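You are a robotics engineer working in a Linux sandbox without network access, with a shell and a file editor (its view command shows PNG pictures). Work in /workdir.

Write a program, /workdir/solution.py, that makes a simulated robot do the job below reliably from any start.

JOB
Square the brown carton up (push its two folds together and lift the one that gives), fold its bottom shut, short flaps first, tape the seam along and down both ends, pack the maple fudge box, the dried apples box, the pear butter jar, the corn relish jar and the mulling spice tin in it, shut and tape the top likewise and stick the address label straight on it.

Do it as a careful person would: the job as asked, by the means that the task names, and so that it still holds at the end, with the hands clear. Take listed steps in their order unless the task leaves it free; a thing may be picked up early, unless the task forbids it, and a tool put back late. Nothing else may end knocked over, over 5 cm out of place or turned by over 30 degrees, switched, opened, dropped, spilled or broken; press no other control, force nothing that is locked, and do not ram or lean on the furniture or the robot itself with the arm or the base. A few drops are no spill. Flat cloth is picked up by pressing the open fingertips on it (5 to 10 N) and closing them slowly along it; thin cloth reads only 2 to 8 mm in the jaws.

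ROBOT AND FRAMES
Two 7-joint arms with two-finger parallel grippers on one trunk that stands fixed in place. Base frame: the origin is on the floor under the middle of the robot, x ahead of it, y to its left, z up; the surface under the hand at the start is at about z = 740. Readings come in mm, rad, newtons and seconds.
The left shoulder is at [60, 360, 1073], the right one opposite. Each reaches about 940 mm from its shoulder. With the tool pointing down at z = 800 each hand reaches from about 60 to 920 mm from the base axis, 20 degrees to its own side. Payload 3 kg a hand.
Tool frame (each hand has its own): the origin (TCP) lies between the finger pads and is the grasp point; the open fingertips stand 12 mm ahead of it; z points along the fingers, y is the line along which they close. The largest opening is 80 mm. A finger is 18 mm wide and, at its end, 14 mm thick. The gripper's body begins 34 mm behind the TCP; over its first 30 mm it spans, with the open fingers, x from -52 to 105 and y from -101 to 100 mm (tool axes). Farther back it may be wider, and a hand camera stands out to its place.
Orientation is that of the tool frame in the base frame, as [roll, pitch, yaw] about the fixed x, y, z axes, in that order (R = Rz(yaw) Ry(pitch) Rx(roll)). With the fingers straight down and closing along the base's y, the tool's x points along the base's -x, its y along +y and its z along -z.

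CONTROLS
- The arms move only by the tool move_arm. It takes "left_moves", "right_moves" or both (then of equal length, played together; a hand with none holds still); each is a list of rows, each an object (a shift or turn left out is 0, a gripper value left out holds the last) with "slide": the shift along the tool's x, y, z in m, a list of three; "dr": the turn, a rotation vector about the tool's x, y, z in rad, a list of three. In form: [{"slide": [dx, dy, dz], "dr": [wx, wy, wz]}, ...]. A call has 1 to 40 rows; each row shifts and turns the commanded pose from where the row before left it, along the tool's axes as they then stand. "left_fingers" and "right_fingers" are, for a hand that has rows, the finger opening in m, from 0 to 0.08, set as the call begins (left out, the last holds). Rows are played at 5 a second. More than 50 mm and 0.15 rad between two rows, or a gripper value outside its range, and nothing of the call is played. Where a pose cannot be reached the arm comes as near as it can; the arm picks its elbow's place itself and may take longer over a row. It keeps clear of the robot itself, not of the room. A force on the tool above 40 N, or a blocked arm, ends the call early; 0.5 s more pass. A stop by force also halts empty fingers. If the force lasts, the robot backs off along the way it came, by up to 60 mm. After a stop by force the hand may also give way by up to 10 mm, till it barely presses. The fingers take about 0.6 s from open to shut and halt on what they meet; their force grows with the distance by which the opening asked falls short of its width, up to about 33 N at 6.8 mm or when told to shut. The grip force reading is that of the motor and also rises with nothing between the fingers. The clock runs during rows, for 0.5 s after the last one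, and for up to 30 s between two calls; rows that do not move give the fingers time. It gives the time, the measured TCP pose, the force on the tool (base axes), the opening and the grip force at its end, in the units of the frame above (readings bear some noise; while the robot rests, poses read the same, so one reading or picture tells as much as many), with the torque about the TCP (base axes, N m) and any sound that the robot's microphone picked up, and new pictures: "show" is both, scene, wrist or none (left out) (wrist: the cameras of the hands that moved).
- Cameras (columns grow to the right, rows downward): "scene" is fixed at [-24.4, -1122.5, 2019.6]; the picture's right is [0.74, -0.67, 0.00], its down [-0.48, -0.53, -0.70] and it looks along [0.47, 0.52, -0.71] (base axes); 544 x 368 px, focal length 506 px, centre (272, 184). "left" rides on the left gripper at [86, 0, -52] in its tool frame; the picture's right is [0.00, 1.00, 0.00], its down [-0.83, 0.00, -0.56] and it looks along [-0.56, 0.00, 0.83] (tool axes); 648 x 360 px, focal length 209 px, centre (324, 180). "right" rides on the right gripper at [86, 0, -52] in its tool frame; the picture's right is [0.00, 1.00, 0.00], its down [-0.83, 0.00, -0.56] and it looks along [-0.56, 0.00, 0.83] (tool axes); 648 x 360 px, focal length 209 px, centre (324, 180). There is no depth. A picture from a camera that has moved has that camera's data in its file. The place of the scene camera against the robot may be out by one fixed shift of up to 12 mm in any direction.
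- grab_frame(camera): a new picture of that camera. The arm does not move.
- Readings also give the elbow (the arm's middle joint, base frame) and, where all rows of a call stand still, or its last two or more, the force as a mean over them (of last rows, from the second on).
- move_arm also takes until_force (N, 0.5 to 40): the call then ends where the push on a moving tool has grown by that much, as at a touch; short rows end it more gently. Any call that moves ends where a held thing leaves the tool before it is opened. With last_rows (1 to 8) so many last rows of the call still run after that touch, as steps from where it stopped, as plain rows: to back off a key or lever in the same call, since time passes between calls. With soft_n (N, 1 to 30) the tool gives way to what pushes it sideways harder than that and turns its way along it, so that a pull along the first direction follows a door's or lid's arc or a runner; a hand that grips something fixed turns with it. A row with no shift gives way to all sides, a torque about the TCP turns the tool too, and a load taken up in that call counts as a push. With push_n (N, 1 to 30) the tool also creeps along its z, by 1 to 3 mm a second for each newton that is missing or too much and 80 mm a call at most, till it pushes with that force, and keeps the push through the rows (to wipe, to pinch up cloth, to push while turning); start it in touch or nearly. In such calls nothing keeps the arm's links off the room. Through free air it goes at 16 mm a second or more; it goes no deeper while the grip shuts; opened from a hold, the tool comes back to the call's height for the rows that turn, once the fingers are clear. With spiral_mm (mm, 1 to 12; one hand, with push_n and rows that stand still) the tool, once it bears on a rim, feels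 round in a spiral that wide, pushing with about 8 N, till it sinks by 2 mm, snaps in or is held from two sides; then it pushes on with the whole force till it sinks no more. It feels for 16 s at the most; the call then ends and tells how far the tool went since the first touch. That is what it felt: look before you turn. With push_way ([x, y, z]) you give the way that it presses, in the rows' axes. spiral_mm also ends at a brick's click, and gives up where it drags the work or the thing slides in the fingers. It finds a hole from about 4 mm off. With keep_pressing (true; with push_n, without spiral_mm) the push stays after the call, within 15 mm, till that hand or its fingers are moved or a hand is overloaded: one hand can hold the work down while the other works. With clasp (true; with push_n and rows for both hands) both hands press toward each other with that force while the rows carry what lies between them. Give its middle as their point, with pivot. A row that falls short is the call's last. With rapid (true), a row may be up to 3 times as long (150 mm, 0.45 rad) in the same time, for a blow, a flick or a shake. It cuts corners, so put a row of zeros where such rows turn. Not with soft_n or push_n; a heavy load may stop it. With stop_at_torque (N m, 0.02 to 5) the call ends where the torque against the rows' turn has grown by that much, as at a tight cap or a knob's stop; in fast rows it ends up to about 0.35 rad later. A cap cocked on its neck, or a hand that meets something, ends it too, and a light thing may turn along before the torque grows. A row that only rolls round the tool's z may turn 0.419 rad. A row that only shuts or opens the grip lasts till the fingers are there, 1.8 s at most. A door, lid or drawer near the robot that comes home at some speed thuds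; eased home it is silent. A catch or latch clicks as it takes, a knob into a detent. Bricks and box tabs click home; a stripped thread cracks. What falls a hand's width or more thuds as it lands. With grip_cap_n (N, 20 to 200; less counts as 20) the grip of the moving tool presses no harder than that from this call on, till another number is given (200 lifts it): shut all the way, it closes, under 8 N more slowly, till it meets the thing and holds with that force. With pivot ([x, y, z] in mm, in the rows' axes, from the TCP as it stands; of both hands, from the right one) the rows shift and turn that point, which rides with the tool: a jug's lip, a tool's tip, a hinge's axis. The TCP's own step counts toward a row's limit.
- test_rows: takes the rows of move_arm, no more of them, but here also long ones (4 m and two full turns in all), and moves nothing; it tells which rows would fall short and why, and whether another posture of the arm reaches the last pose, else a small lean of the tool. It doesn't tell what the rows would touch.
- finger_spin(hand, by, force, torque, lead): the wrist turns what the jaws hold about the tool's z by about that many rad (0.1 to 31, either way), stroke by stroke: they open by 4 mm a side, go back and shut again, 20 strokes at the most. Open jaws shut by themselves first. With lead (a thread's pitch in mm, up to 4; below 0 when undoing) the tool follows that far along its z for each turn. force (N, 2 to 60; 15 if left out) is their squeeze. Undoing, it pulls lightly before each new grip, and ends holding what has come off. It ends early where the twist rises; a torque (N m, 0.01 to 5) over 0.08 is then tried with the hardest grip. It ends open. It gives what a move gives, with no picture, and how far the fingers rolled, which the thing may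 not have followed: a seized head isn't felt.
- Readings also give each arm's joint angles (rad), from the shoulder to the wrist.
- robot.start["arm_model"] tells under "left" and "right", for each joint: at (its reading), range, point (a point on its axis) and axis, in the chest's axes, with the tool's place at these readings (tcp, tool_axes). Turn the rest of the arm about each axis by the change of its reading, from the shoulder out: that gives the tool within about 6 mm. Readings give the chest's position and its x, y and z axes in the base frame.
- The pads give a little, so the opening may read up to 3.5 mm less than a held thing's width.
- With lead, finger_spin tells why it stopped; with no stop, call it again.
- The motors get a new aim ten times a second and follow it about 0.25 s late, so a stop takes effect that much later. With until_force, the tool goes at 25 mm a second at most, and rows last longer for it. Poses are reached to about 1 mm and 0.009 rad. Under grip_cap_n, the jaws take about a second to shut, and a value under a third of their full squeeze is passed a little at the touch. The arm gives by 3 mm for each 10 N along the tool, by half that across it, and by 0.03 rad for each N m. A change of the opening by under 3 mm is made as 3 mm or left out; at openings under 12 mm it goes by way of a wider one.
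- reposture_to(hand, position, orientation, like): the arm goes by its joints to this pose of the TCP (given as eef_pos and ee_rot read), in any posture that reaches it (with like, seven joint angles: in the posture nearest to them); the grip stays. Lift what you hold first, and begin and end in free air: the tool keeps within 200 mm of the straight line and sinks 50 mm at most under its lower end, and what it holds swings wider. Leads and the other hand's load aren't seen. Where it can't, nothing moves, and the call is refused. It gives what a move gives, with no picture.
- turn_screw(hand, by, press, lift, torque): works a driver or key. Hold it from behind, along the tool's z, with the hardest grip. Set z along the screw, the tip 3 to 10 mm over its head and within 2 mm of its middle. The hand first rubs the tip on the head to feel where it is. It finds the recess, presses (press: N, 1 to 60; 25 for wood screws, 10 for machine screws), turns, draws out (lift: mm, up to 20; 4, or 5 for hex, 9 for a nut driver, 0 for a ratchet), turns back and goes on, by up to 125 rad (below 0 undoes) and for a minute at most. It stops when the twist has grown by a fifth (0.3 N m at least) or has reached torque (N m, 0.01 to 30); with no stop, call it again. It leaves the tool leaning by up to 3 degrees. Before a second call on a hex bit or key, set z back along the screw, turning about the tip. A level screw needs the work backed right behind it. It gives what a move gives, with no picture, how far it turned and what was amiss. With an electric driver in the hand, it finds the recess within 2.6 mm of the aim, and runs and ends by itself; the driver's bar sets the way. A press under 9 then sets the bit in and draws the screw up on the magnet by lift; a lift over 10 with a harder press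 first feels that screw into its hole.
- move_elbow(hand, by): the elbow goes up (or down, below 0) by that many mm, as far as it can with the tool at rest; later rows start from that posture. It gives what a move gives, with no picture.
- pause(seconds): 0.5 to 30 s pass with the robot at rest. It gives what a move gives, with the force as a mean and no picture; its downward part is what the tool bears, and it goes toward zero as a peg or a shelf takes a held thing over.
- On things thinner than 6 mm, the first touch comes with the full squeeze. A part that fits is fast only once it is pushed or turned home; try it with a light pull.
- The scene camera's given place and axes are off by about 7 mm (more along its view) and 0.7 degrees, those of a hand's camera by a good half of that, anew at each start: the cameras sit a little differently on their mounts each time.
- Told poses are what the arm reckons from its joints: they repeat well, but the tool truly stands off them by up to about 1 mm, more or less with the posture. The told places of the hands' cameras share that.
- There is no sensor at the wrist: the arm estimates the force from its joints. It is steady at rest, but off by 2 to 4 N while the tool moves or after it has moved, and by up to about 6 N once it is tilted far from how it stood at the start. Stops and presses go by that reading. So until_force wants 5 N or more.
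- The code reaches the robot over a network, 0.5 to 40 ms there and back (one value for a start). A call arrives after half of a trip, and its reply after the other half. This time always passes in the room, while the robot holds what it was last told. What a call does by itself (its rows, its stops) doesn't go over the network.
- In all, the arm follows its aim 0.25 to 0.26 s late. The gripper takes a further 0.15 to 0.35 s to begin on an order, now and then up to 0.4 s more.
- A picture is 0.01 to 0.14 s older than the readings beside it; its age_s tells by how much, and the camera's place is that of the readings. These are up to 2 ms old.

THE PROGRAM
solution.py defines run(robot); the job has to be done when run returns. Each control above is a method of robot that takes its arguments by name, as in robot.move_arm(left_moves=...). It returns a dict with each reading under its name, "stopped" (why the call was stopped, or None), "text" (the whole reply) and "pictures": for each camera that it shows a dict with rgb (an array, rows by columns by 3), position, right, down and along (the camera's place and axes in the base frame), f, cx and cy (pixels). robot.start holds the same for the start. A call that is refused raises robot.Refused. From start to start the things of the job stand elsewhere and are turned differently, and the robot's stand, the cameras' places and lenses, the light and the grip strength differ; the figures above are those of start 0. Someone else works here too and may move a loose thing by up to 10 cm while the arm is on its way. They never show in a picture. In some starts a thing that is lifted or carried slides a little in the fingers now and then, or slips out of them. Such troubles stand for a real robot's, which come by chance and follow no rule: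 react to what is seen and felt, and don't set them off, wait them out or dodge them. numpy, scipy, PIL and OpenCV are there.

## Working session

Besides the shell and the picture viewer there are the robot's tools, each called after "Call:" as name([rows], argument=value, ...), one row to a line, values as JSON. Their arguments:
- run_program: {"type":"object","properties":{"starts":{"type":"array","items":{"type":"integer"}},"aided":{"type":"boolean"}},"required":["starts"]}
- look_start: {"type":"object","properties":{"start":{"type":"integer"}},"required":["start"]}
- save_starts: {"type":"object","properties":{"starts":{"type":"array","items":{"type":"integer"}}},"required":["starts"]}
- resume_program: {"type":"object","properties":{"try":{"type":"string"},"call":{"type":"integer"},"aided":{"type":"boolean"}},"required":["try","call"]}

Start 0 reads:
time_s: 0.0
left_eef_pos: [615.7, 133.1, 1014.5]
left_ee_rot: [-3.141, 0.0, 3.14]
left_contact_force: [0.0, 0.0, 0.0]
left_torque: [0.0, 0.0, 0.0]
left_width: 79.9
left_grasp_force: 0.0
left_joint angles: [0.311, 0.211, 0.08, 1.946, -0.021, 0.986, 0.4]
left_elbow: [196.9, 308.9, 1365.1]
right_eef_pos: [559.9, -414.3, 1023.5]
right_ee_rot: [-3.141, 0.0, 3.14]
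right_contact_force: [0.0, 0.0, 0.0]
right_torque: [0.0, 0.0, 0.0]
right_width: 79.9
right_grasp_force: 0.0
right_joint angles: [-0.131, -0.077, 0.023, 2.288, 0.002, 0.929, -0.108]
right_elbow: [118.1, -366.1, 1393.9]
chest position: [-0.0, -0.0, 1072.9]
chest axes: [[1.0, -0.0002, 0.0], [0.0002, 1.0, 0.0], [0.0, 0.0, 1.0]]
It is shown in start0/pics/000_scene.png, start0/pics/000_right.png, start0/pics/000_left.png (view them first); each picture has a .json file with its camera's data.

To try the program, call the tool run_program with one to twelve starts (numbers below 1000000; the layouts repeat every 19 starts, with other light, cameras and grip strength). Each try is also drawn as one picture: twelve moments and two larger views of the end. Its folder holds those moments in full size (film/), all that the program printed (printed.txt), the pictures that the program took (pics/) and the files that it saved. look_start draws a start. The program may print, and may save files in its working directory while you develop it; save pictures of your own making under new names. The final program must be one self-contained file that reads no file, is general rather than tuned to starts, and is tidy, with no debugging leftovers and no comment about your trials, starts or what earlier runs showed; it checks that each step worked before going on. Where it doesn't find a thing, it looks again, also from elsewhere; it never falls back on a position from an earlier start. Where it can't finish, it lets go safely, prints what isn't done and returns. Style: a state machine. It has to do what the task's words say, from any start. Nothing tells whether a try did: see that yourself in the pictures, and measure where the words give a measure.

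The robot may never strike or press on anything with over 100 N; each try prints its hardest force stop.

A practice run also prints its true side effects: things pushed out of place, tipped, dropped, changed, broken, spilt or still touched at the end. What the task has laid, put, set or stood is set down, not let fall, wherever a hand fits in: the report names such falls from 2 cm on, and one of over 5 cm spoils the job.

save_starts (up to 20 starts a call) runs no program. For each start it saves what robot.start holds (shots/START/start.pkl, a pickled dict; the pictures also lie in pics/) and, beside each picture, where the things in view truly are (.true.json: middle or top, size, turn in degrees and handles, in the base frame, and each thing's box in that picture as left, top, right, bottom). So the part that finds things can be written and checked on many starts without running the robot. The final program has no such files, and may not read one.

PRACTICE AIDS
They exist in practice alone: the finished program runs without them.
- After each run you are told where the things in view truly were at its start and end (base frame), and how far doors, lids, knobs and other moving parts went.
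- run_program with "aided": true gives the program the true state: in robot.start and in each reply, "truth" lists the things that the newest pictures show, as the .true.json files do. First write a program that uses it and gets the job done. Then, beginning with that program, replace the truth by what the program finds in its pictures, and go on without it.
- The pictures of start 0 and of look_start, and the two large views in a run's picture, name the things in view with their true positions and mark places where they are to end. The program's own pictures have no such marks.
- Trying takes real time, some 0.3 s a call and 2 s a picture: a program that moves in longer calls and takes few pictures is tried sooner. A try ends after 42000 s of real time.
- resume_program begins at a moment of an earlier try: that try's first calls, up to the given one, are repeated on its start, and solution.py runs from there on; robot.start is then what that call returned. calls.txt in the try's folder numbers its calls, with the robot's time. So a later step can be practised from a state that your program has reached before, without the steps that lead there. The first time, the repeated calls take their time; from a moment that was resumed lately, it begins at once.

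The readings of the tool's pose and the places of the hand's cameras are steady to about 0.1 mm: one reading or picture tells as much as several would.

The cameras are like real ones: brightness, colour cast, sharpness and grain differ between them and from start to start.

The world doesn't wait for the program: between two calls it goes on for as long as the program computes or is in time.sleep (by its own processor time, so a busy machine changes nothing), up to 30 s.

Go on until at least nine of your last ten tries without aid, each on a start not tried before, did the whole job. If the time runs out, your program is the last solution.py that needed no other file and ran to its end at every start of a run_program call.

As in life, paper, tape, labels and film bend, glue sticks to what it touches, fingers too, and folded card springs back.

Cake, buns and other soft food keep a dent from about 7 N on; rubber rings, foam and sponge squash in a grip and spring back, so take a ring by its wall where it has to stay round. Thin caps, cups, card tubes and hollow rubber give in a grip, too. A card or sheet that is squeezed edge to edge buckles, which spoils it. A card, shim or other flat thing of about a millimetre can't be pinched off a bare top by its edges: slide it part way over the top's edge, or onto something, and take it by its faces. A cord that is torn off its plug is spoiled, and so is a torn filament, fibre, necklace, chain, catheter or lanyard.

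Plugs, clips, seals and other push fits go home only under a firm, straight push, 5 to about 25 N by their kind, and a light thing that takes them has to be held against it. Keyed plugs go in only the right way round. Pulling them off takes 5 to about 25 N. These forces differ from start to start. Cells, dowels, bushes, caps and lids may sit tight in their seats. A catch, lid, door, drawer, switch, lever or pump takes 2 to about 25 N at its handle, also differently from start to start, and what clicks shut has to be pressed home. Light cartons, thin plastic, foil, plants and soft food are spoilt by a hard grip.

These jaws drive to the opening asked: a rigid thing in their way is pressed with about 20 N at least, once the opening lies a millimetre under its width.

```bash
cd /workdir; ls -laR . | head -50; for f in start0/pics/*.json; do echo $f; cat $f; echo; done; nproc; free -g; python3 -V
```

```text
.:
total 16
drwxr-xr-x  4 agent agent 4096 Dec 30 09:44 .
drwxr-xr-x 22 root  root  4096 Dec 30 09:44 ..
drwxr-xr-x  2 agent agent 4096 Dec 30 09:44 pics
drwxr-xr-x  3 agent agent 4096 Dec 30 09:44 start0

./pics:
total 8
drwxr-xr-x 2 agent agent 4096 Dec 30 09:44 .
drwxr-xr-x 4 agent agent 4096 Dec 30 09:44 ..

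./start0:
total 12
drwxr-xr-x 3 agent agent 4096 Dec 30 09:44 .
drwxr-xr-x 4 agent agent 4096 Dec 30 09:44 ..
drwxr-xr-x 2 agent agent 4096 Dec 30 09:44 pics

./start0/pics:
total 1040
drwxr-xr-x 2 agent agent   4096 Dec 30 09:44 .
drwxr-xr-x 3 agent agent   4096 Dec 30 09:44 ..
-rw-r--r-- 1 agent agent    194 Jan  1  1970 000_left.json
-rw-r--r-- 1 agent agent 324365 Jan  1  1970 000_left.png
-rw-r--r-- 1 agent agent    195 Jan  1  1970 000_right.json
-rw-r--r-- 1 agent agent 360579 Jan  1  1970 000_right.png
-rw-r--r-- 1 agent agent    197 Jan  1  1970 000_scene.json
-rw-r--r-- 1 agent agent 350613 Jan  1  1970 000_scene.png
start0/pics/000_left.json
{"position": [528.5, 134.4, 1066.8], "right": [0.0015, 1.0, 0.0008], "down": [0.8267, -0.0017, 0.5627], "along": [0.5627, -0.0002, -0.8267], "f": 209.4, "cx": 324.0, "cy": 180.0, "age_s": 0.036}
start0/pics/000_right.json
{"position": [473.2, -415.0, 1076.6], "right": [0.0018, 1.0, 0.0005], "down": [0.8264, -0.0017, 0.5629], "along": [0.5629, -0.0007, -0.8264], "f": 209.4, "cx": 324.0, "cy": 180.0, "age_s": 0.036}
start0/pics/000_scene.json
{"position": [-24.4, -1122.5, 2019.6], "right": [0.7433, -0.669, 0.0], "down": [-0.4758, -0.5287, -0.7029], "along": [0.4702, 0.5225, -0.7113], "f": 505.5, "cx": 272.0, "cy": 184.0, "age_s": 0.014}
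2
               total        used        free      shared  buff/cache   available
Mem:               3           0           3           0           0           3
Swap:              0           0           0
Python 3.13.15
```

View /workdir/start0/pics/000_scene.png

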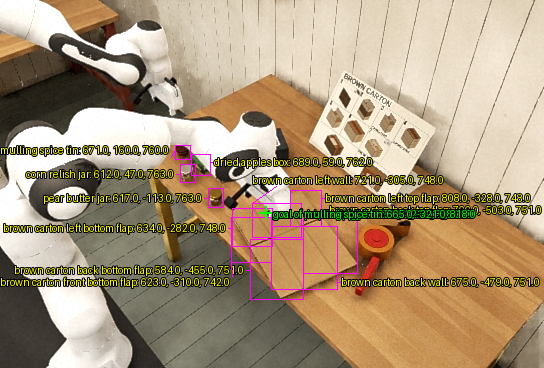

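View /workdir/start0/pics/000_right.png

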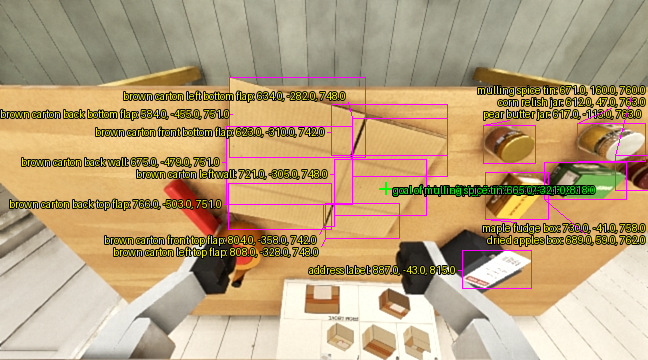

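View /workdir/start0/pics/000_left.png

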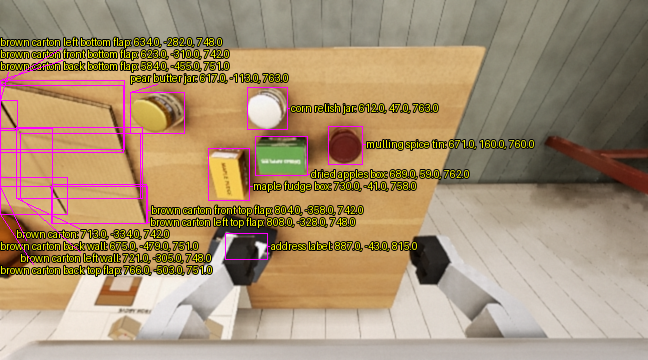

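Call:
save_starts(starts=[0,1,2,3,4,5,6,7,8,9,10,11,12,13,14,15,16,17,18])

```text
shots/0: start.pkl, pics/000_scene.true.json, pics/000_right.true.json, pics/000_left.true.json
shots/1: start.pkl, pics/000_scene.true.json, pics/000_right.true.json, pics/000_left.true.json
shots/2: start.pkl, pics/000_scene.true.json, pics/000_right.true.json, pics/000_left.true.json
shots/3: start.pkl, pics/000_scene.true.json, pics/000_right.true.json, pics/000_left.true.json
shots/4: start.pkl, pics/000_scene.true.json, pics/000_right.true.json, pics/000_left.true.json
shots/5: start.pkl, pics/000_scene.true.json, pics/000_right.true.json, pics/000_left.true.json
shots/6: start.pkl, pics/000_scene.true.json, pics/000_right.true.json, pics/000_left.true.json
shots/7: start.pkl, pics/000_scene.true.json, pics/000_right.true.json, pics/000_left.true.json
shots/8: start.pkl, pics/000_scene.true.json, pics/000_right.true.json, pics/000_left.true.json
shots/9: start.pkl, pics/000_scene.true.json, pics/000_right.true.json, pics/000_left.true.json
shots/10: start.pkl, pics/000_scene.true.json, pics/000_right.true.json, pics/000_left.true.json
shots/11: start.pkl, pics/000_scene.true.json, pics/000_right.true.json, pics/000_left.true.json
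shots/12: start.pkl, pics/000_scene.true.json, pics/000_right.true.json, pics/000_left.true.json
shots/13: start.pkl, pics/000_scene.true.json, pics/000_right.true.json, pics/000_left.true.json
shots/14: start.pkl, pics/000_scene.true.json, pics/000_right.true.json, pics/000_left.true.json
shots/15: start.pkl, pics/000_scene.true.json, pics/000_right.true.json, pics/000_left.true.json
shots/16: start.pkl, pics/000_scene.true.json, pics/000_right.true.json, pics/000_left.true.json
shots/17: start.pkl, pics/000_scene.true.json, pics/000_right.true.json, pics/000_left.true.json
shots/18: start.pkl, pics/000_scene.true.json, pics/000_right.true.json, pics/000_left.true.json
```

```bash
cd /workdir; ls -R shots | head -40; cat shots/0/pics/*scene*.true.json 2>/dev/null | head -300
```

```text
shots:
0
1
10
11
12
13
14
15
16
17
18
2
3
4
5
6
7
8
9

shots/0:
pics
start.pkl

shots/0/pics:
000_left.json
000_left.png
000_left.true.json
000_right.json
000_right.png
000_right.true.json
000_scene.json
000_scene.png
000_scene.true.json

shots/1:
pics
start.pkl

{"time_s": 0.0, "things": [{"name": "brown carton", "centre": [713.0, -334.0, 742.0], "size": [210.0, 111.0, 4.0], "yaw": -105.0, "tilt": 0, "foot_top_z": [740.0, 743.0]}, {"name": "maple fudge box", "centre": [730.0, -41.0, 758.0], "size": [85.0, 48.0, 36.0], "yaw": -6.0, "tilt": 0, "foot_top_z": [740.0, 776.0]}, {"name": "brown carton inside", "top": [665.0, -321.0, 818.0], "size": [198.0, 138.0], "yaw": -105.0}, {"name": "dried apples box", "centre": [689.0, 59.0, 762.0], "size": [75.0, 50.0, 44.0], "yaw": -91.0, "tilt": 0, "foot_top_z": [740.0, 784.0], "box": [191, 154, 210, 175]}, {"name": "pear butter jar", "centre": [617.0, -113.0, 763.0], "size": [48.0, 48.0, 47.0], "yaw": -144.0, "tilt": 0, "foot_top_z": [740.0, 787.0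], "box": [208, 188, 223, 207]}, {"name": "corn relish jar", "centre": [612.0, 47.0, 763.0], "size": [48.0, 48.0, 47.0], "yaw": -121.0, "tilt": 0, "foot_top_z": [740.0, 787.0], "box": [180, 164, 195, 182]}, {"name": "mulling spice tin", "centre": [671.0, 160.0, 760.0], "size": [54.0, 54.0, 40.0], "yaw": -81.0, "tilt": 0, "foot_top_z": [740.0, 780.0], "box": [175, 145, 190, 159]}, {"name": "address label", "centre": [887.0, -43.0, 815.0], "size": [76.0, 114.0, 0.0], "yaw": -117.0, "tilt": 0, "foot_top_z": [814.0, 816.0]}, {"name": "brown carton back bottom flap", "centre": [584.0, -455.0, 751.0], "handles": [[547.0, -480.0, 751.0]], "moves": "turns", "axis": [-0.26, -0.97, 0.0], "pivot": [621.0, -464.0, 751.0], "now": 0.0, "shut_open": [90.0, 0.0], "box": [250, 239, 303, 299]}, {"name": "brown carton back wall", "centre": [675.0, -479.0, 751.0], "moves": "turns", "axis": [-0.97, 0.26, 0.0], "pivot": [648.0, -580.0, 749.0], "now": 178.0, "shut_open": [90.0, 0.0], "box": [271, 226, 337, 289]}, {"name": "brown carton front bottom flap", "centre": [623.0, -310.0, 742.0], "handles": [[603.0, -269.0, 742.0]], "moves": "turns", "axis": [0.26, 0.97, 0.0], "pivot": [660.0, -320.0, 742.0], "now": 0.0, "shut_open": [90.0, 0.0], "box": [231, 217, 271, 262]}, {"name": "brown carton left bottom flap", "centre": [634.0, -282.0, 748.0], "handles": [[599.0, -297.0, 749.0]], "moves": "turns", "axis": [-0.26, -0.97, 0.03], "pivot": [671.0, -291.0, 748.0], "now": 0.0, "shut_open": [90.0, 0.0], "box": [232, 208, 272, 246]}, {"name": "brown carton left wall", "centre": [721.0, -305.0, 748.0], "moves": "turns", "axis": [-0.97, 0.26, 0.0], "pivot": [702.0, -377.0, 749.0], "now": 2.0, "shut_open": [90.0, 0.0], "box": [252, 203, 301, 237]}, {"name": "brown carton back top flap", "centre": [766.0,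 -503.0, 751.0], "handles": [[795.0, -510.0, 751.0]], "moves": "turns", "axis": [0.26, 0.97, 0.0], "pivot": [729.0, -493.0, 751.0], "now": 0.0, "shut_open": [90.0, 0.0], "box": [303, 218, 357, 273]}, {"name": "brown carton front top flap", "centre": [804.0, -358.0, 742.0], "handles": [[833.0, -365.0, 742.0]], "moves": "turns", "axis": [-0.26, -0.97, 0.0], "pivot": [767.0, -348.0, 742.0], "now": 0.0, "shut_open": [90.0, 0.0]}, {"name": "brown carton left top flap", "centre": [808.0, -328.0, 748.0], "handles": [[837.0, -335.0, 748.0]], "moves": "turns", "axis": [0.26, 0.97, -0.03], "pivot": [771.0, -318.0, 748.0], "now": 0.0, "shut_open": [90.0, 0.0], "box": [290, 190, 321, 226]}]}
```

```bash
cd /workdir; python3 -c "
import json,pickle
for c in ['scene','right','left']:
    print(c)
    for t in json.load(open(f'shots/0/pics/000_{c}.true.json'))['things']: print(' ',t)
s=pickle.load(open('shots/0/start.pkl','rb'))
for k,v in s.items():
    if k=='pictures':
        for c,p in v.items(): print(c,{a:(b if a!='rgb' else b.shape) for a,b in p.items()})
    else: print(k,v)
" | cut -c1-2500 | tail -n +35; pip list 2>/dev/null
```

```text
left
  {'name': 'brown carton', 'centre': [713.0, -334.0, 742.0], 'size': [210.0, 111.0, 4.0], 'yaw': -105.0, 'tilt': 0, 'foot_top_z': [740.0, 743.0], 'box': [16, 127, 142, 198]}
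  {'name': 'maple fudge box', 'centre': [730.0, -41.0, 758.0], 'size': [85.0, 48.0, 36.0], 'yaw': -6.0, 'tilt': 0, 'foot_top_z': [740.0, 776.0], 'box': [208, 148, 249, 200]}
  {'name': 'brown carton inside', 'top': [665.0, -321.0, 818.0], 'size': [198.0, 138.0], 'yaw': -105.0}
  {'name': 'dried apples box', 'centre': [689.0, 59.0, 762.0], 'size': [75.0, 50.0, 44.0], 'yaw': -91.0, 'tilt': 0, 'foot_top_z': [740.0, 784.0], 'box': [255, 136, 307, 175]}
  {'name': 'pear butter jar', 'centre': [617.0, -113.0, 763.0], 'size': [48.0, 48.0, 47.0], 'yaw': -144.0, 'tilt': 0, 'foot_top_z': [740.0, 787.0], 'box': [130, 92, 184, 133]}
  {'name': 'corn relish jar', 'centre': [612.0, 47.0, 763.0], 'size': [48.0, 48.0, 47.0], 'yaw': -121.0, 'tilt': 0, 'foot_top_z': [740.0, 787.0], 'box': [247, 87, 287, 129]}
  {'name': 'mulling spice tin', 'centre': [671.0, 160.0, 760.0], 'size': [54.0, 54.0, 40.0], 'yaw': -81.0, 'tilt': 0, 'foot_top_z': [740.0, 780.0], 'box': [328, 126, 362, 164]}
  {'name': 'address label', 'centre': [887.0, -43.0, 815.0], 'size': [76.0, 114.0, 0.0], 'yaw': -117.0, 'tilt': 0, 'foot_top_z': [814.0, 816.0], 'box': [225, 233, 267, 259]}
  {'name': 'brown carton back bottom flap', 'centre': [584.0, -455.0, 751.0], 'handles': [[547.0, -480.0, 751.0]], 'moves': 'turns', 'axis': [-0.26, -0.97, 0.0], 'pivot': [621.0, -464.0, 751.0], 'now': 0.0, 'shut_open': [90.0, 0.0], 'box': [0, 100, 17, 130]}
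  {'name': 'brown carton back wall', 'centre': [675.0, -479.0, 751.0], 'moves': 'turns', 'axis': [-0.97, 0.26, 0.0], 'pivot': [648.0, -580.0, 749.0], 'now': 178.0, 'shut_open': [90.0, 0.0], 'box': [0, 128, 52, 186]}
  {'name': 'brown carton front bottom flap', 'centre': [623.0, -310.0, 742.0], 'handles': [[603.0, -269.0, 742.0]], 'moves': 'turns', 'axis': [0.26, 0.97, 0.0], 'pivot': [660.0, -320.0, 742.0], 'now': 0.0, 'shut_open': [90.0, 0.0], 'box': [0, 80, 124, 149]}
  {'name': 'brown carton left bottom flap', 'centre': [634.0, -282.0, 748.0], 'handles': [[599.0, -297.0, 749.0]], 'moves': 'turns', 'axis': [-0.26, -0.97, 0.03], 'pivot': [671.0, -291.0, 748.0], 'now': 0.0, 'shut_open': [90.0, 0.0], 'box': [0, 85, 123, 152]}
  {'name': 'brown carton left wall', 'centre': [721.0, -305.0, 748.0], 'moves': 'turns', 'axis': [-0.97, 0.26, 0.0], 'pivot': [702.0, -377.0, 749.0], 'now': 2.0, 'shut_open': [90.0, 0.0], 'box': [20, 133, 140, 198]}
  {'name': 'brown carton back top flap', 'centre': [766.0, -503.0, 751.0], 'handles': [[795.0, -510.0, 751.0]], 'moves': 'turns', 'axis': [0.26, 0.97, 0.0], 'pivot': [729.0, -493.0, 751.0], 'now': 0.0, 'shut_open': [90.0, 0.0], 'box': [0, 177, 67, 214]}
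  {'name': 'brown carton front top flap', 'centre': [804.0, -358.0, 742.0], 'handles': [[833.0, -365.0, 742.0]], 'moves': 'turns', 'axis': [-0.26, -0.97, 0.0], 'pivot': [767.0, -348.0, 742.0], 'now': 0.0, 'shut_open': [90.0, 0.0], 'box': [51, 186, 147, 223]}
  {'name': 'brown carton left top flap', 'centre': [808.0, -328.0, 748.0], 'handles': [[837.0, -335.0, 748.0]], 'moves': 'turns', 'axis': [0.26, 0.97, -0.03], 'pivot': [771.0, -318.0, 748.0], 'now': 0.0, 'shut_open': [90.0, 0.0], 'box': [52, 184, 146, 223]}
stopped None
text time_s: 0.0
left_eef_pos: [615.7, 133.1, 1014.5]
left_ee_rot: [-3.141, 0.0, 3.14]
left_contact_force: [0.0, 0.0, 0.0]
left_torque: [0.0, 0.0, 0.0]
left_width: 79.9
left_grasp_force: 0.0
left_joint angles: [0.311, 0.211, 0.08, 1.946, -0.021, 0.986, 0.4]
left_elbow: [196.9, 308.9, 1365.1]
right_eef_pos: [559.9, -414.3, 1023.5]
right_ee_rot: [-3.141, 0.0, 3.14]
right_contact_force: [0.0, 0.0, 0.0]
right_torque: [0.0, 0.0, 0.0]
right_width: 79.9
right_grasp_force: 0.0
right_joint angles: [-0.131, -0.077, 0.023, 2.288, 0.002, 0.929, -0.108]
right_elbow: [118.1, -366.1, 1393.9]
chest position: [-0.0, -0.0, 1072.9]
chest axes: [[1.0, -0.0002, 0.0], [0.0002, 1.0, 0.0], [0.0, 0.0, 1.0]]
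time_s 0.0
left_eef_pos [615.7, 133.1, 1014.5]
left_ee_rot [-3.141, 0.0, 3.14]
left_contact_force [0.0, 0.0, 0.0]
left_torque [0.0, 0.0, 0.0]
left_width 79.9
left_grasp_force 0.0
left_joint angles [0.311, 0.211, 0.08, 1.946, -0.021, 0.986, 0.4]
left_elbow [196.9, 308.9, 1365.1]
right_eef_pos [559.9, -414.3, 1023.5]
right_ee_rot [-3.141, 0.0, 3.14]
right_contact_force [0.0, 0.0, 0.0]
right_torque [0.0, 0.0, 0.0]
right_width 79.9
right_grasp_force 0.0
right_joint angles [-0.131, -0.077, 0.023, 2.288, 0.002, 0.929, -0.108]
right_elbow [118.1, -366.1, 1393.9]
chest position [-0.0, -0.0, 1072.9]
chest axes [[1.0, -0.0002, 0.0], [0.0002, 1.0, 0.0], [0.0, 0.0, 1.0]]
scene {'position': array([  -24.4, -1122.5,  2019.6]), 'right': array([ 0.7433, -0.669 ,  0.    ]), 'down': array([-0.4758, -0.5287, -0.7029]), 'along': array([ 0.4702,  0.5225, -0.7113]), 'f': 505.5, 'cx': 272.0, 'cy': 184.0, 'age_s': 0.014, 'rgb': (368, 544, 3)}
right {'position': array([ 473.2, -415. , 1076.6]), 'right': array([1.8e-03, 1.0e+00, 5.0e-04]), 'down': array([ 0.8264, -0.0017,  0.5629]), 'along': array([ 5.629e-01, -7.000e-04, -8.264e-01]), 'f': 209.4, 'cx': 324.0, 'cy': 180.0, 'age_s': 0.036, 'rgb': (360, 648, 3)}
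left {'position': array([ 528.5,  134.4, 1066.8]), 'right': array([1.5e-03, 1.0e+00, 8.0e-04]), 'down': array([ 0.8267, -0.0017,  0.5627]), 'along': array([ 5.627e-01, -2.000e-04, -8.267e-01]), 'f': 209.4, 'cx': 324.0, 'cy': 180.0, 'age_s': 0.036, 'rgb': (360, 648, 3)}
arm_model {'left': {'at': [0.31067, 0.21049, 0.08116, 1.94622, -0.02042, 0.98646, 0.40038], 'range': [[-2.86234, 2.86234], [-1.72788, 1.72788], [-2.86234, 2.86234], [0.10472, 3.03687], [-2.86234, 2.86234], [-0.57596, 3.12414], [-3.64774, 2.07694]], 'point': [[60.0, 360.0, 0.0], [60.0, 360.0, 0.0], [122.9, 339.8, 309.0], [197.4, 308.9, 291.8], [534.7, 167.6, 148.5], [534.7, 167.6, 148.5], [615.6, 133.3, 41.5]], 'axis': [[0.0, 0.0, -1.0], [0.3056, 0.9521, 0.0], [-0.199, 0.0639, -0.9779], [0.3801, 0.9248, -0.0169], [-0.7675, 0.3255, 0.5523], [0.3905, 0.9206, 0.0001], [0.0007, -0.0004, 1.0]], 'slides': [False, False, False, False, False, False, False], 'tcp': [615.6, 133.4, -58.5], 'tool_axes': [[-1.0, 0.0008, 0.0007], [0.0008, 1.0, 0.0004], [-0.0007, 0.0004, -1.0]]}, 'right': {'at': [-0.13107, -0.07645, 0.02286, 2.289, 0.00262, 0.92904, -0.10856], 'range': [[-2.86234, 2.86234], [-1.72788, 1.72788], [-2.86234, 2.86234], [0.10472, 3.03687], [-2.86234, 2.86234], [-0.57596, 3.12414], [-3.64774, 2.07694]], 'point': [[60.0, -360.0, 0.0], [60.0, -360.0, 0.0], [36.1, -356.8, 315.1], [117.8, -365.7, 321.4], [472.7, -404.6, 157.6], [472.7, -404.6, 157.6], [560.2, -414.2, 50.6]], 'axis': [[0.0, 0.0, 1.0], [0.1308, 0.9914, 0.0], [-0.0757, 0.01, 0.9971], [0.1081, 0.9941, -0.0017], [0.7963, -0.0876, -0.5985], [0.1096, 0.994, 0.0003], [0.0002, 0.0003, -1.0]], 'slides': [False, False, False, False, False, False, False], 'tcp': [560.2, -414.2, -49.4], 'tool_axes': [[-1.0, 0.0012, -0.0002], [0.0012, 1.0, 0.0003], [0.0002, 0.0003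, -1.0]]}}
```

```bash
cd /workdir; mkdir -p v; python3 -c "
from PIL import Image
im=Image.open('shots/0/pics/000_scene.png'); im.resize((im.width*3,im.height*3),Image.LANCZOS).save('v/a.png')
im=Image.open('shots/0/pics/000_right.png'); im.resize((im.width*2,im.height*2),Image.LANCZOS).save('v/b.png')
"
```

```text
(no output)
```

View /workdir/v/a.png

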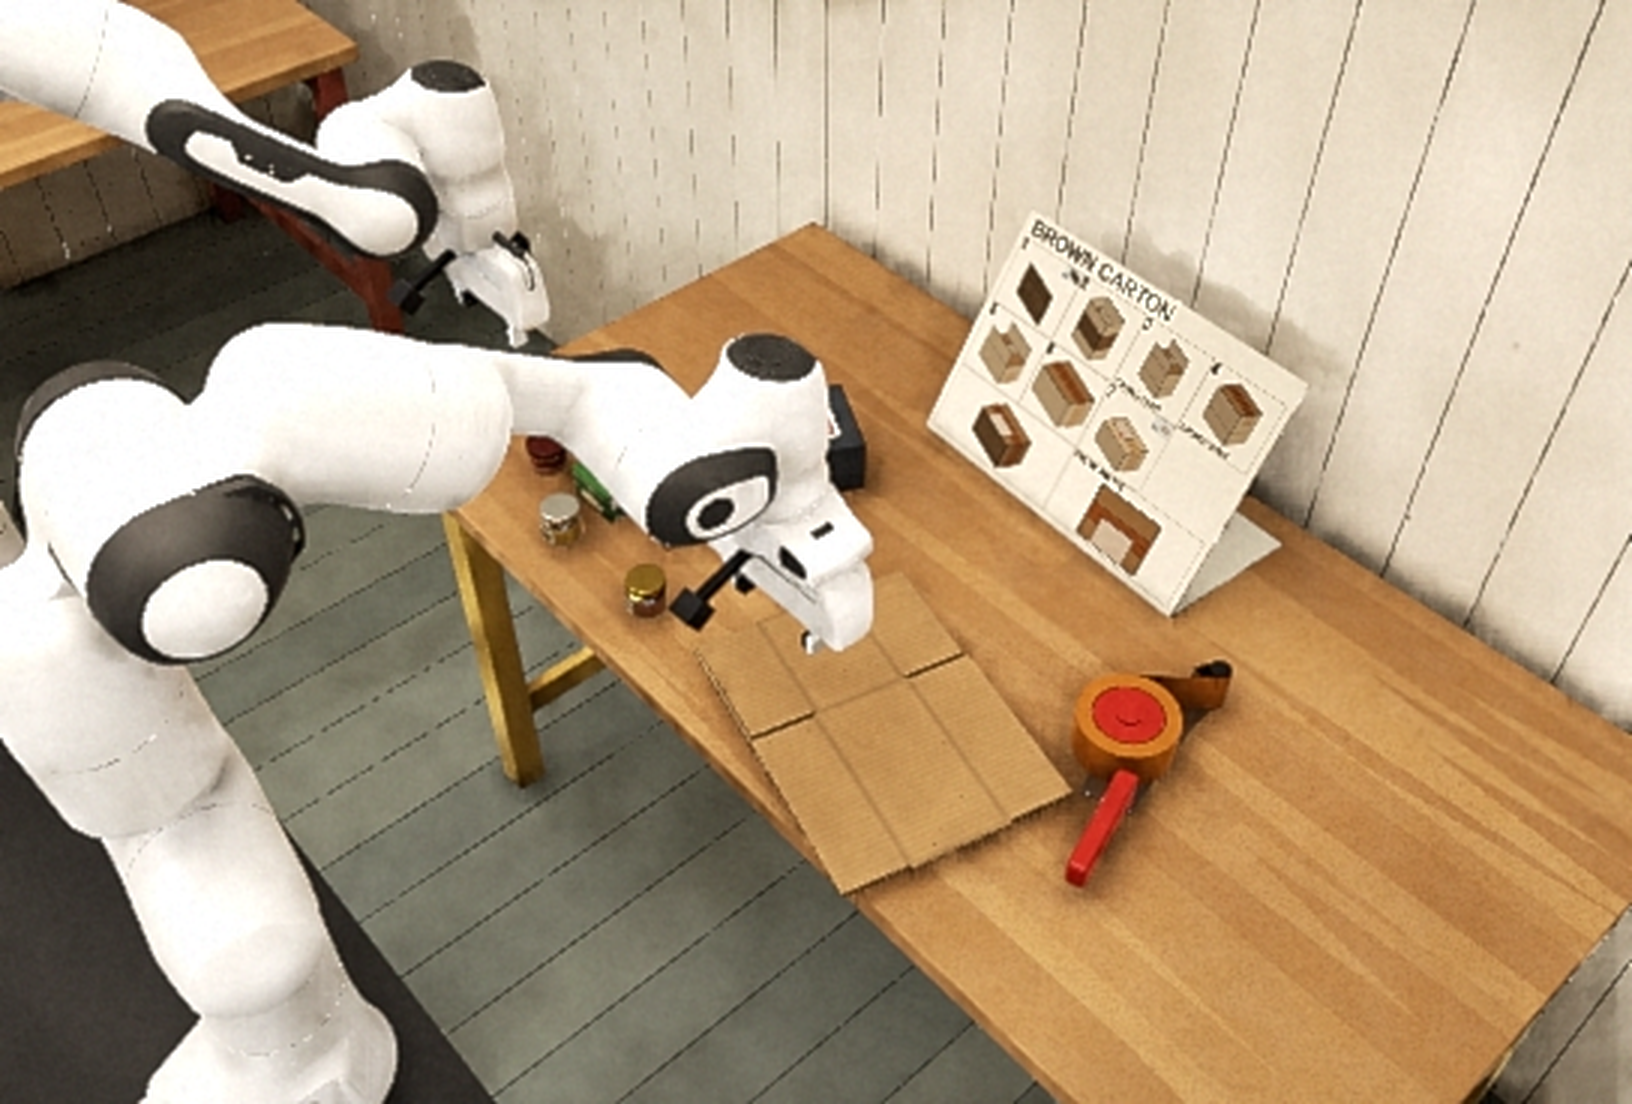

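View /workdir/v/b.png

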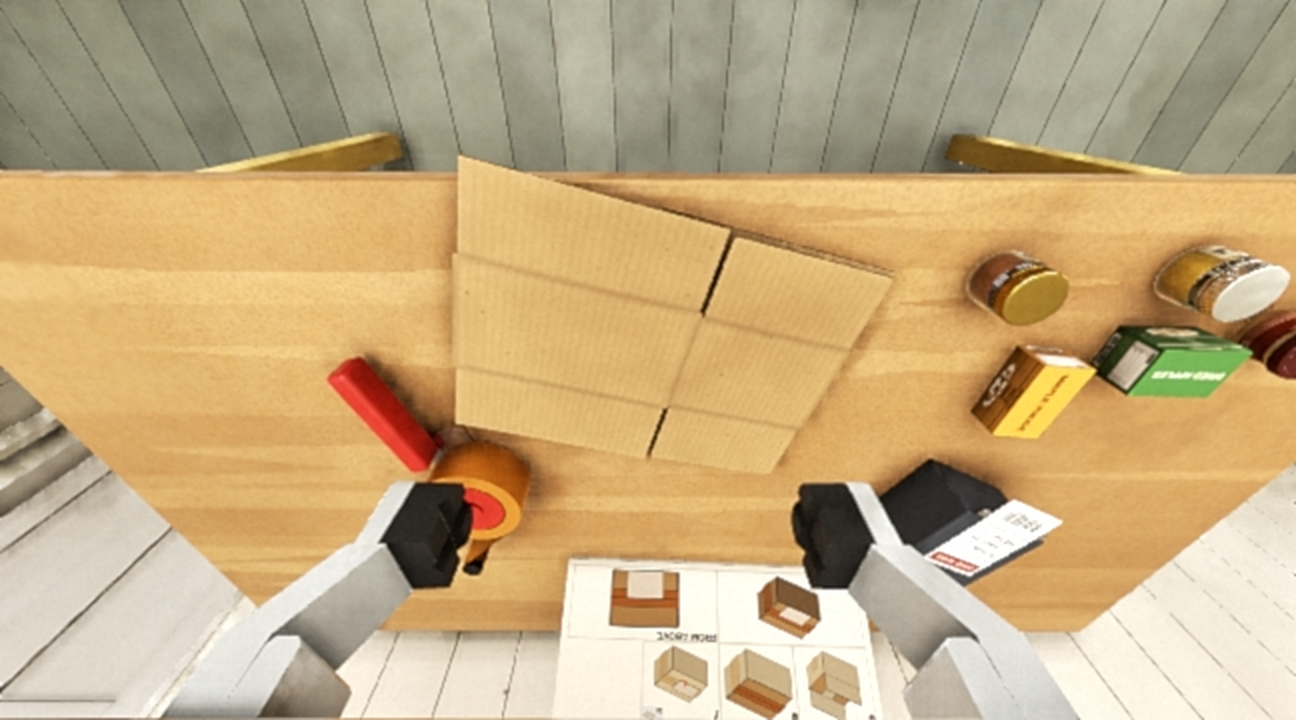

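```bash
cd /workdir; python3 -c "
from PIL import Image
for k,rng in enumerate([range(0,9),range(9,19)]):
    W=Image.new('RGB',(544*3,368*4))
    for j,i in enumerate(rng):
        W.paste(Image.open(f'shots/{i}/pics/000_scene.png'),((j%3)*544,(j//3)*368))
    W.crop((0,0,544*3,368*(3 if k==0 else 4))).save(f'v/s{k}.png')
import json,pickle
for i in range(19):
    d={}
    for c in ['scene','right','left']:
        for t in json.load(open(f'shots/{i}/pics/000_{c}.true.json'))['things']: d[t['name']]=t
    s=pickle.load(open(f'shots/{i}/start.pkl','rb'))
    print(i,s['left_eef_pos'],s['right_eef_pos'],s['pictures']['scene']['position'])
    for n,t in d.items():
        if 'flap' in n or 'wall' in n: continue
        print('   ',n,t.get('centre',t.get('top')),t['size'],t['yaw'])
" | head -120
```

```text
0 [615.7, 133.1, 1014.5] [559.9, -414.3, 1023.5] [  -24.4 -1122.5  2019.6]
    brown carton [713.0, -334.0, 742.0] [210.0, 111.0, 4.0] -105.0
    maple fudge box [730.0, -41.0, 758.0] [85.0, 48.0, 36.0] -6.0
    brown carton inside [665.0, -321.0, 818.0] [198.0, 138.0] -105.0
    dried apples box [689.0, 59.0, 762.0] [75.0, 50.0, 44.0] -91.0
    pear butter jar [617.0, -113.0, 763.0] [48.0, 48.0, 47.0] -144.0
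    corn relish jar [612.0, 47.0, 763.0] [48.0, 48.0, 47.0] -121.0
    mulling spice tin [671.0, 160.0, 760.0] [54.0, 54.0, 40.0] -81.0
    address label [887.0, -43.0, 815.0] [76.0, 114.0, 0.0] -117.0
1 [428.8, 561.0, 990.9] [574.0, -381.3, 1012.0] [ 520.6  868.5 1497.2]
    brown carton [731.0, -300.0, 742.0] [210.0, 111.0, 4.0] -75.0
    maple fudge box [741.0, 8.0, 758.0] [85.0, 48.0, 36.0] 94.0
    brown carton inside [683.0, -312.0, 818.0] [198.0, 138.0] -75.0
    dried apples box [610.0, -7.0, 762.0] [75.0, 50.0, 44.0] 148.0
    pear butter jar [603.0, -142.0, 763.0] [48.0, 48.0, 47.0] 79.0
    corn relish jar [789.0, -105.0, 763.0] [48.0, 48.0, 47.0] 3.0
    mulling spice tin [711.0, -102.0, 760.0] [54.0, 54.0, 40.0] -16.0
    address label [850.0, 19.0, 815.0] [76.0, 114.0, 0.0] -72.0
2 [607.2, 111.5, 996.7] [491.9, -254.8, 1057.1] [ 503.8 -772.2 1581.1]
    brown carton [706.0, -224.0, 742.0] [210.0, 111.0, 4.0] -88.0
    maple fudge box [692.0, -47.0, 758.0] [85.0, 48.0, 36.0] -131.0
    brown carton inside [657.0, -226.0, 818.0] [198.0, 138.0] -88.0
    dried apples box [848.0, 91.0, 762.0] [75.0, 50.0, 44.0] -153.0
    pear butter jar [586.0, -48.0, 763.0] [48.0, 48.0, 47.0] -94.0
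    corn relish jar [714.0, 74.0, 763.0] [48.0, 48.0, 47.0] -98.0
    mulling spice tin [798.0, 224.0, 760.0] [54.0, 54.0, 40.0] 32.0
    address label [838.0, -44.0, 815.0] [76.0, 114.0, 0.0] -98.0
    label feeder [864.0, -47.0, 777.0] [120.0, 118.0, 75.0] -98.0
3 [590.4, 135.9, 1048.0] [524.2, -320.4, 1074.7] [ 467.8 -780.7 1448.5]
    brown carton [725.0, -246.0, 742.0] [210.0, 111.0, 4.0] -86.0
    maple fudge box [872.0, -95.0, 758.0] [85.0, 48.0, 36.0] 2.0
    brown carton inside [675.0, -249.0, 818.0] [198.0, 138.0] -86.0
    dried apples box [691.0, 217.0, 762.0] [75.0, 50.0, 44.0] -174.0
    pear butter jar [672.0, -63.0, 763.0] [48.0, 48.0, 47.0] 20.0
    corn relish jar [656.0, 50.0, 763.0] [48.0, 48.0, 47.0] 84.0
    mulling spice tin [740.0, 108.0, 760.0] [54.0, 54.0, 40.0] 152.0
    address label [829.0, 26.0, 815.0] [76.0, 114.0, 0.0] -91.0
    label feeder [855.0, 25.0, 777.0] [120.0, 118.0, 75.0] -91.0
4 [502.8, 182.3, 1082.5] [491.7, -282.7, 1021.4] [ 485.8 -744.5 1507.1]
    brown carton [749.0, -267.0, 742.0] [210.0, 111.0, 4.0] -91.0
    maple fudge box [731.0, -48.0, 758.0] [85.0, 48.0, 36.0] 129.0
    brown carton inside [700.0, -266.0, 818.0] [198.0, 138.0] -91.0
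    dried apples box [715.0, 56.0, 762.0] [75.0, 50.0, 44.0] -82.0
    pear butter jar [607.0, -17.0, 763.0] [48.0, 48.0, 47.0] -108.0
    corn relish jar [582.0, 199.0, 763.0] [48.0, 48.0, 47.0] -92.0
    mulling spice tin [631.0, 106.0, 760.0] [54.0, 54.0, 40.0] -68.0
    address label [887.0, 30.0, 815.0] [76.0, 114.0, 0.0] -86.0
5 [550.6, 155.4, 987.1] [637.2, -286.3, 1079.8] [ 539.9  484.7 1549.7]
    brown carton [785.0, -216.0, 742.0] [210.0, 111.0, 4.0] -87.0
    maple fudge box [577.0, 129.0, 758.0] [85.0, 48.0, 36.0] 86.0
    brown carton inside [736.0, -219.0, 818.0] [198.0, 138.0] -87.0
    dried apples box [767.0, 192.0, 762.0] [75.0, 50.0, 44.0] 100.0
    pear butter jar [686.0, -45.0, 763.0] [48.0, 48.0, 47.0] -136.0
    corn relish jar [750.0, 61.0, 763.0] [48.0, 48.0, 47.0] -175.0
    mulling spice tin [676.0, 140.0, 760.0] [54.0, 54.0, 40.0] 108.0
    address label [880.0, 5.0, 815.0] [76.0, 114.0, 0.0] -110.0
6 [573.8, 217.3, 991.2] [527.7, -306.6, 998.9] [ 643.  -885.3 1350.7]
    brown carton [719.0, -239.0, 742.0] [210.0, 111.0, 4.0] -113.0
    maple fudge box [774.0, -40.0, 758.0] [85.0, 48.0, 36.0] -171.0
    brown carton inside [673.0, -219.0, 818.0] [198.0, 138.0] -113.0
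    dried apples box [716.0, 221.0, 762.0] [75.0, 50.0, 44.0] -118.0
    pear butter jar [659.0, -42.0, 763.0] [48.0, 48.0, 47.0] 96.0
    corn relish jar [635.0, 53.0, 763.0] [48.0, 48.0, 47.0] 104.0
    mulling spice tin [722.0, 48.0, 760.0] [54.0, 54.0, 40.0] -73.0
    address label [809.0, 72.0, 815.0] [76.0, 114.0, 0.0] -91.0
7 [639.4, 134.9, 1061.7] [431.6, -327.3, 1024.6] [ 378.7 -527.4 1664.2]
    brown carton [758.0, -255.0, 742.0] [210.0, 111.0, 4.0] -84.0
    maple fudge box [615.0, -12.0, 758.0] [85.0, 48.0, 36.0] 16.0
    brown carton inside [708.0, -261.0, 818.0] [198.0, 138.0] -84.0
    dried apples box [661.0, 214.0, 762.0] [75.0, 50.0, 44.0] 147.0
    pear butter jar [694.0, 93.0, 763.0] [48.0, 48.0, 47.0] 100.0
    corn relish jar [594.0, -111.0, 763.0] [48.0, 48.0, 47.0] 107.0
    mulling spice tin [829.0, -97.0, 760.0] [54.0, 54.0, 40.0] -82.0
    address label [835.0, 30.0, 815.0] [76.0, 114.0, 0.0] -90.0
    label feeder [861.0, 30.0, 777.0] [120.0, 118.0, 75.0] -90.0
8 [440.8, 536.3, 1030.2] [440.5, -453.7, 1079.0] [ 499.9  751.1 1620.7]
    brown carton [672.0, -370.0, 742.0] [210.0, 111.0, 4.0] -81.0
    maple fudge box [706.0, -142.0, 758.0] [85.0, 48.0, 36.0] -126.0
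    brown carton inside [623.0, -378.0, 818.0] [198.0, 138.0] -81.0
    dried apples box [745.0, -26.0, 762.0] [75.0, 50.0, 44.0] -31.0
    pear butter jar [604.0, -150.0, 763.0] [48.0, 48.0, 47.0] -89.0
    corn relish jar [607.0, -72.0, 763.0] [48.0, 48.0, 47.0] 130.0
    mulling spice tin [659.0, 67.0, 760.0] [54.0, 54.0, 40.0] 158.0
    address label [861.0, -50.0, 815.0] [76.0, 114.0, 0.0] -81.0
9 [660.3, 187.9, 1028.9] [573.6, -318.2, 996.7] [ -147.3 -1073.4  1945.1]
    brown carton [727.0, -182.0, 742.0] [210.0, 111.0, 4.0] -106.0
    maple fudge box [707.0, 4.0, 758.0] [85.0, 48.0, 36.0] 53.0
    brown carton inside [680.0, -169.0, 818.0] [198.0, 138.0] -106.0
    dried apples box [704.0, 121.0, 762.0] [75.0, 50.0, 44.0] 91.0
    pear butter jar [726.0, 271.0, 763.0] [48.0, 48.0, 47.0] 123.0
    corn relish jar [620.0, 98.0, 763.0] [48.0, 48.0, 47.0] -109.0
    mulling spice tin [610.0, 195.0, 760.0] [54.0, 54.0, 40.0] 166.0
    address label [881.0, 99.0, 815.0] [76.0, 114.0, 0.0] -112.0
    label feeder [905.0, 89.0, 777.0] [120.0, 118.0, 75.0] -112.0
10 [607.7, 126.7, 1034.9] [409.1, -338.1, 1004.0] [ 363.5 -850.  1374.3]
    brown carton [678.0, -311.0, 742.0] [210.0, 111.0, 4.0] -74.0
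    maple fudge box [877.0, -136.0, 758.0] [85.0, 48.0, 36.0] 154.0
    brown carton inside [631.0, -325.0, 818.0] [198.0, 138.0] -74.0
    dried apples box [755.0, 33.0, 762.0] [75.0, 50.0, 44.0] -93.0
    pear butter jar [680.0, -19.0, 763.0] [48.0, 48.0, 47.0] -108.0
    corn relish jar [700.0, -102.0, 763.0] [48.0, 48.0, 47.0] 22.0
    mulling spice tin [712.0, 119.0, 760.0] [54.0, 54.0, 40.0] -173.0
    address label [862.0, 28.0, 815.0] [76.0, 114.0, 0.0] -76.0
    label feeder [887.0, 34.0, 777.0] [120.0, 118.0, 75.0] -76.0
11 [480.1, 69.6, 1015.2] [511.0, -377.3, 1020.1] [ 537.7 -947.4 1415.2]
    brown carton [791.0, -364.0, 742.0] [210.0, 111.0, 4.0] -105.0
    maple fudge box [693.0, -76.0, 758.0] [85.0, 48.0, 36.0] -121.0
    brown carton inside [743.0, -351.0, 818.0] [198.0, 138.0] -105.0
    dried apples box [749.0, 75.0, 762.0] [75.0, 50.0, 44.0] 94.0
    pear butter jar [602.0, -281.0, 763.0] [48.0, 48.0, 47.0] -56.0
    corn relish jar [581.0, -89.0, 763.0] [48.0, 48.0, 47.0] -2.0
    mulling spice tin [651.0, 78.0, 760.0] [54.0, 54.0, 40.0] -52.0
    address label [845.0, -66.0, 815.0] [76.0, 114.0, 0.0] -88.0
12 [669.7, 199.8, 1016.2] [546.9, -258.5, 1020.4] [  -34.  -1176.3  1863.6]
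    brown carton [712.0, -207.0, 742.0] [210.0, 111.0, 4.0] -82.0
    maple fudge box [730.0, 4.0, 758.0] [85.0, 48.0, 36.0] -95.0
    brown carton inside [663.0, -214.0, 818.0] [198.0, 138.0] -82.0
    dried apples box [736.0, 147.0, 762.0] [75.0, 50.0, 44.0] -103.0
    pear butter jar [646.0, 13.0, 763.0] [48.0, 48.0, 47.0] -96.0
    corn relish jar [887.0, -32.0, 763.0] [48.0, 48.0, 47.0] 77.0Exception ignored on flushing sys.stdout:
BrokenPipeError: [Errno 32] Broken pipe
```

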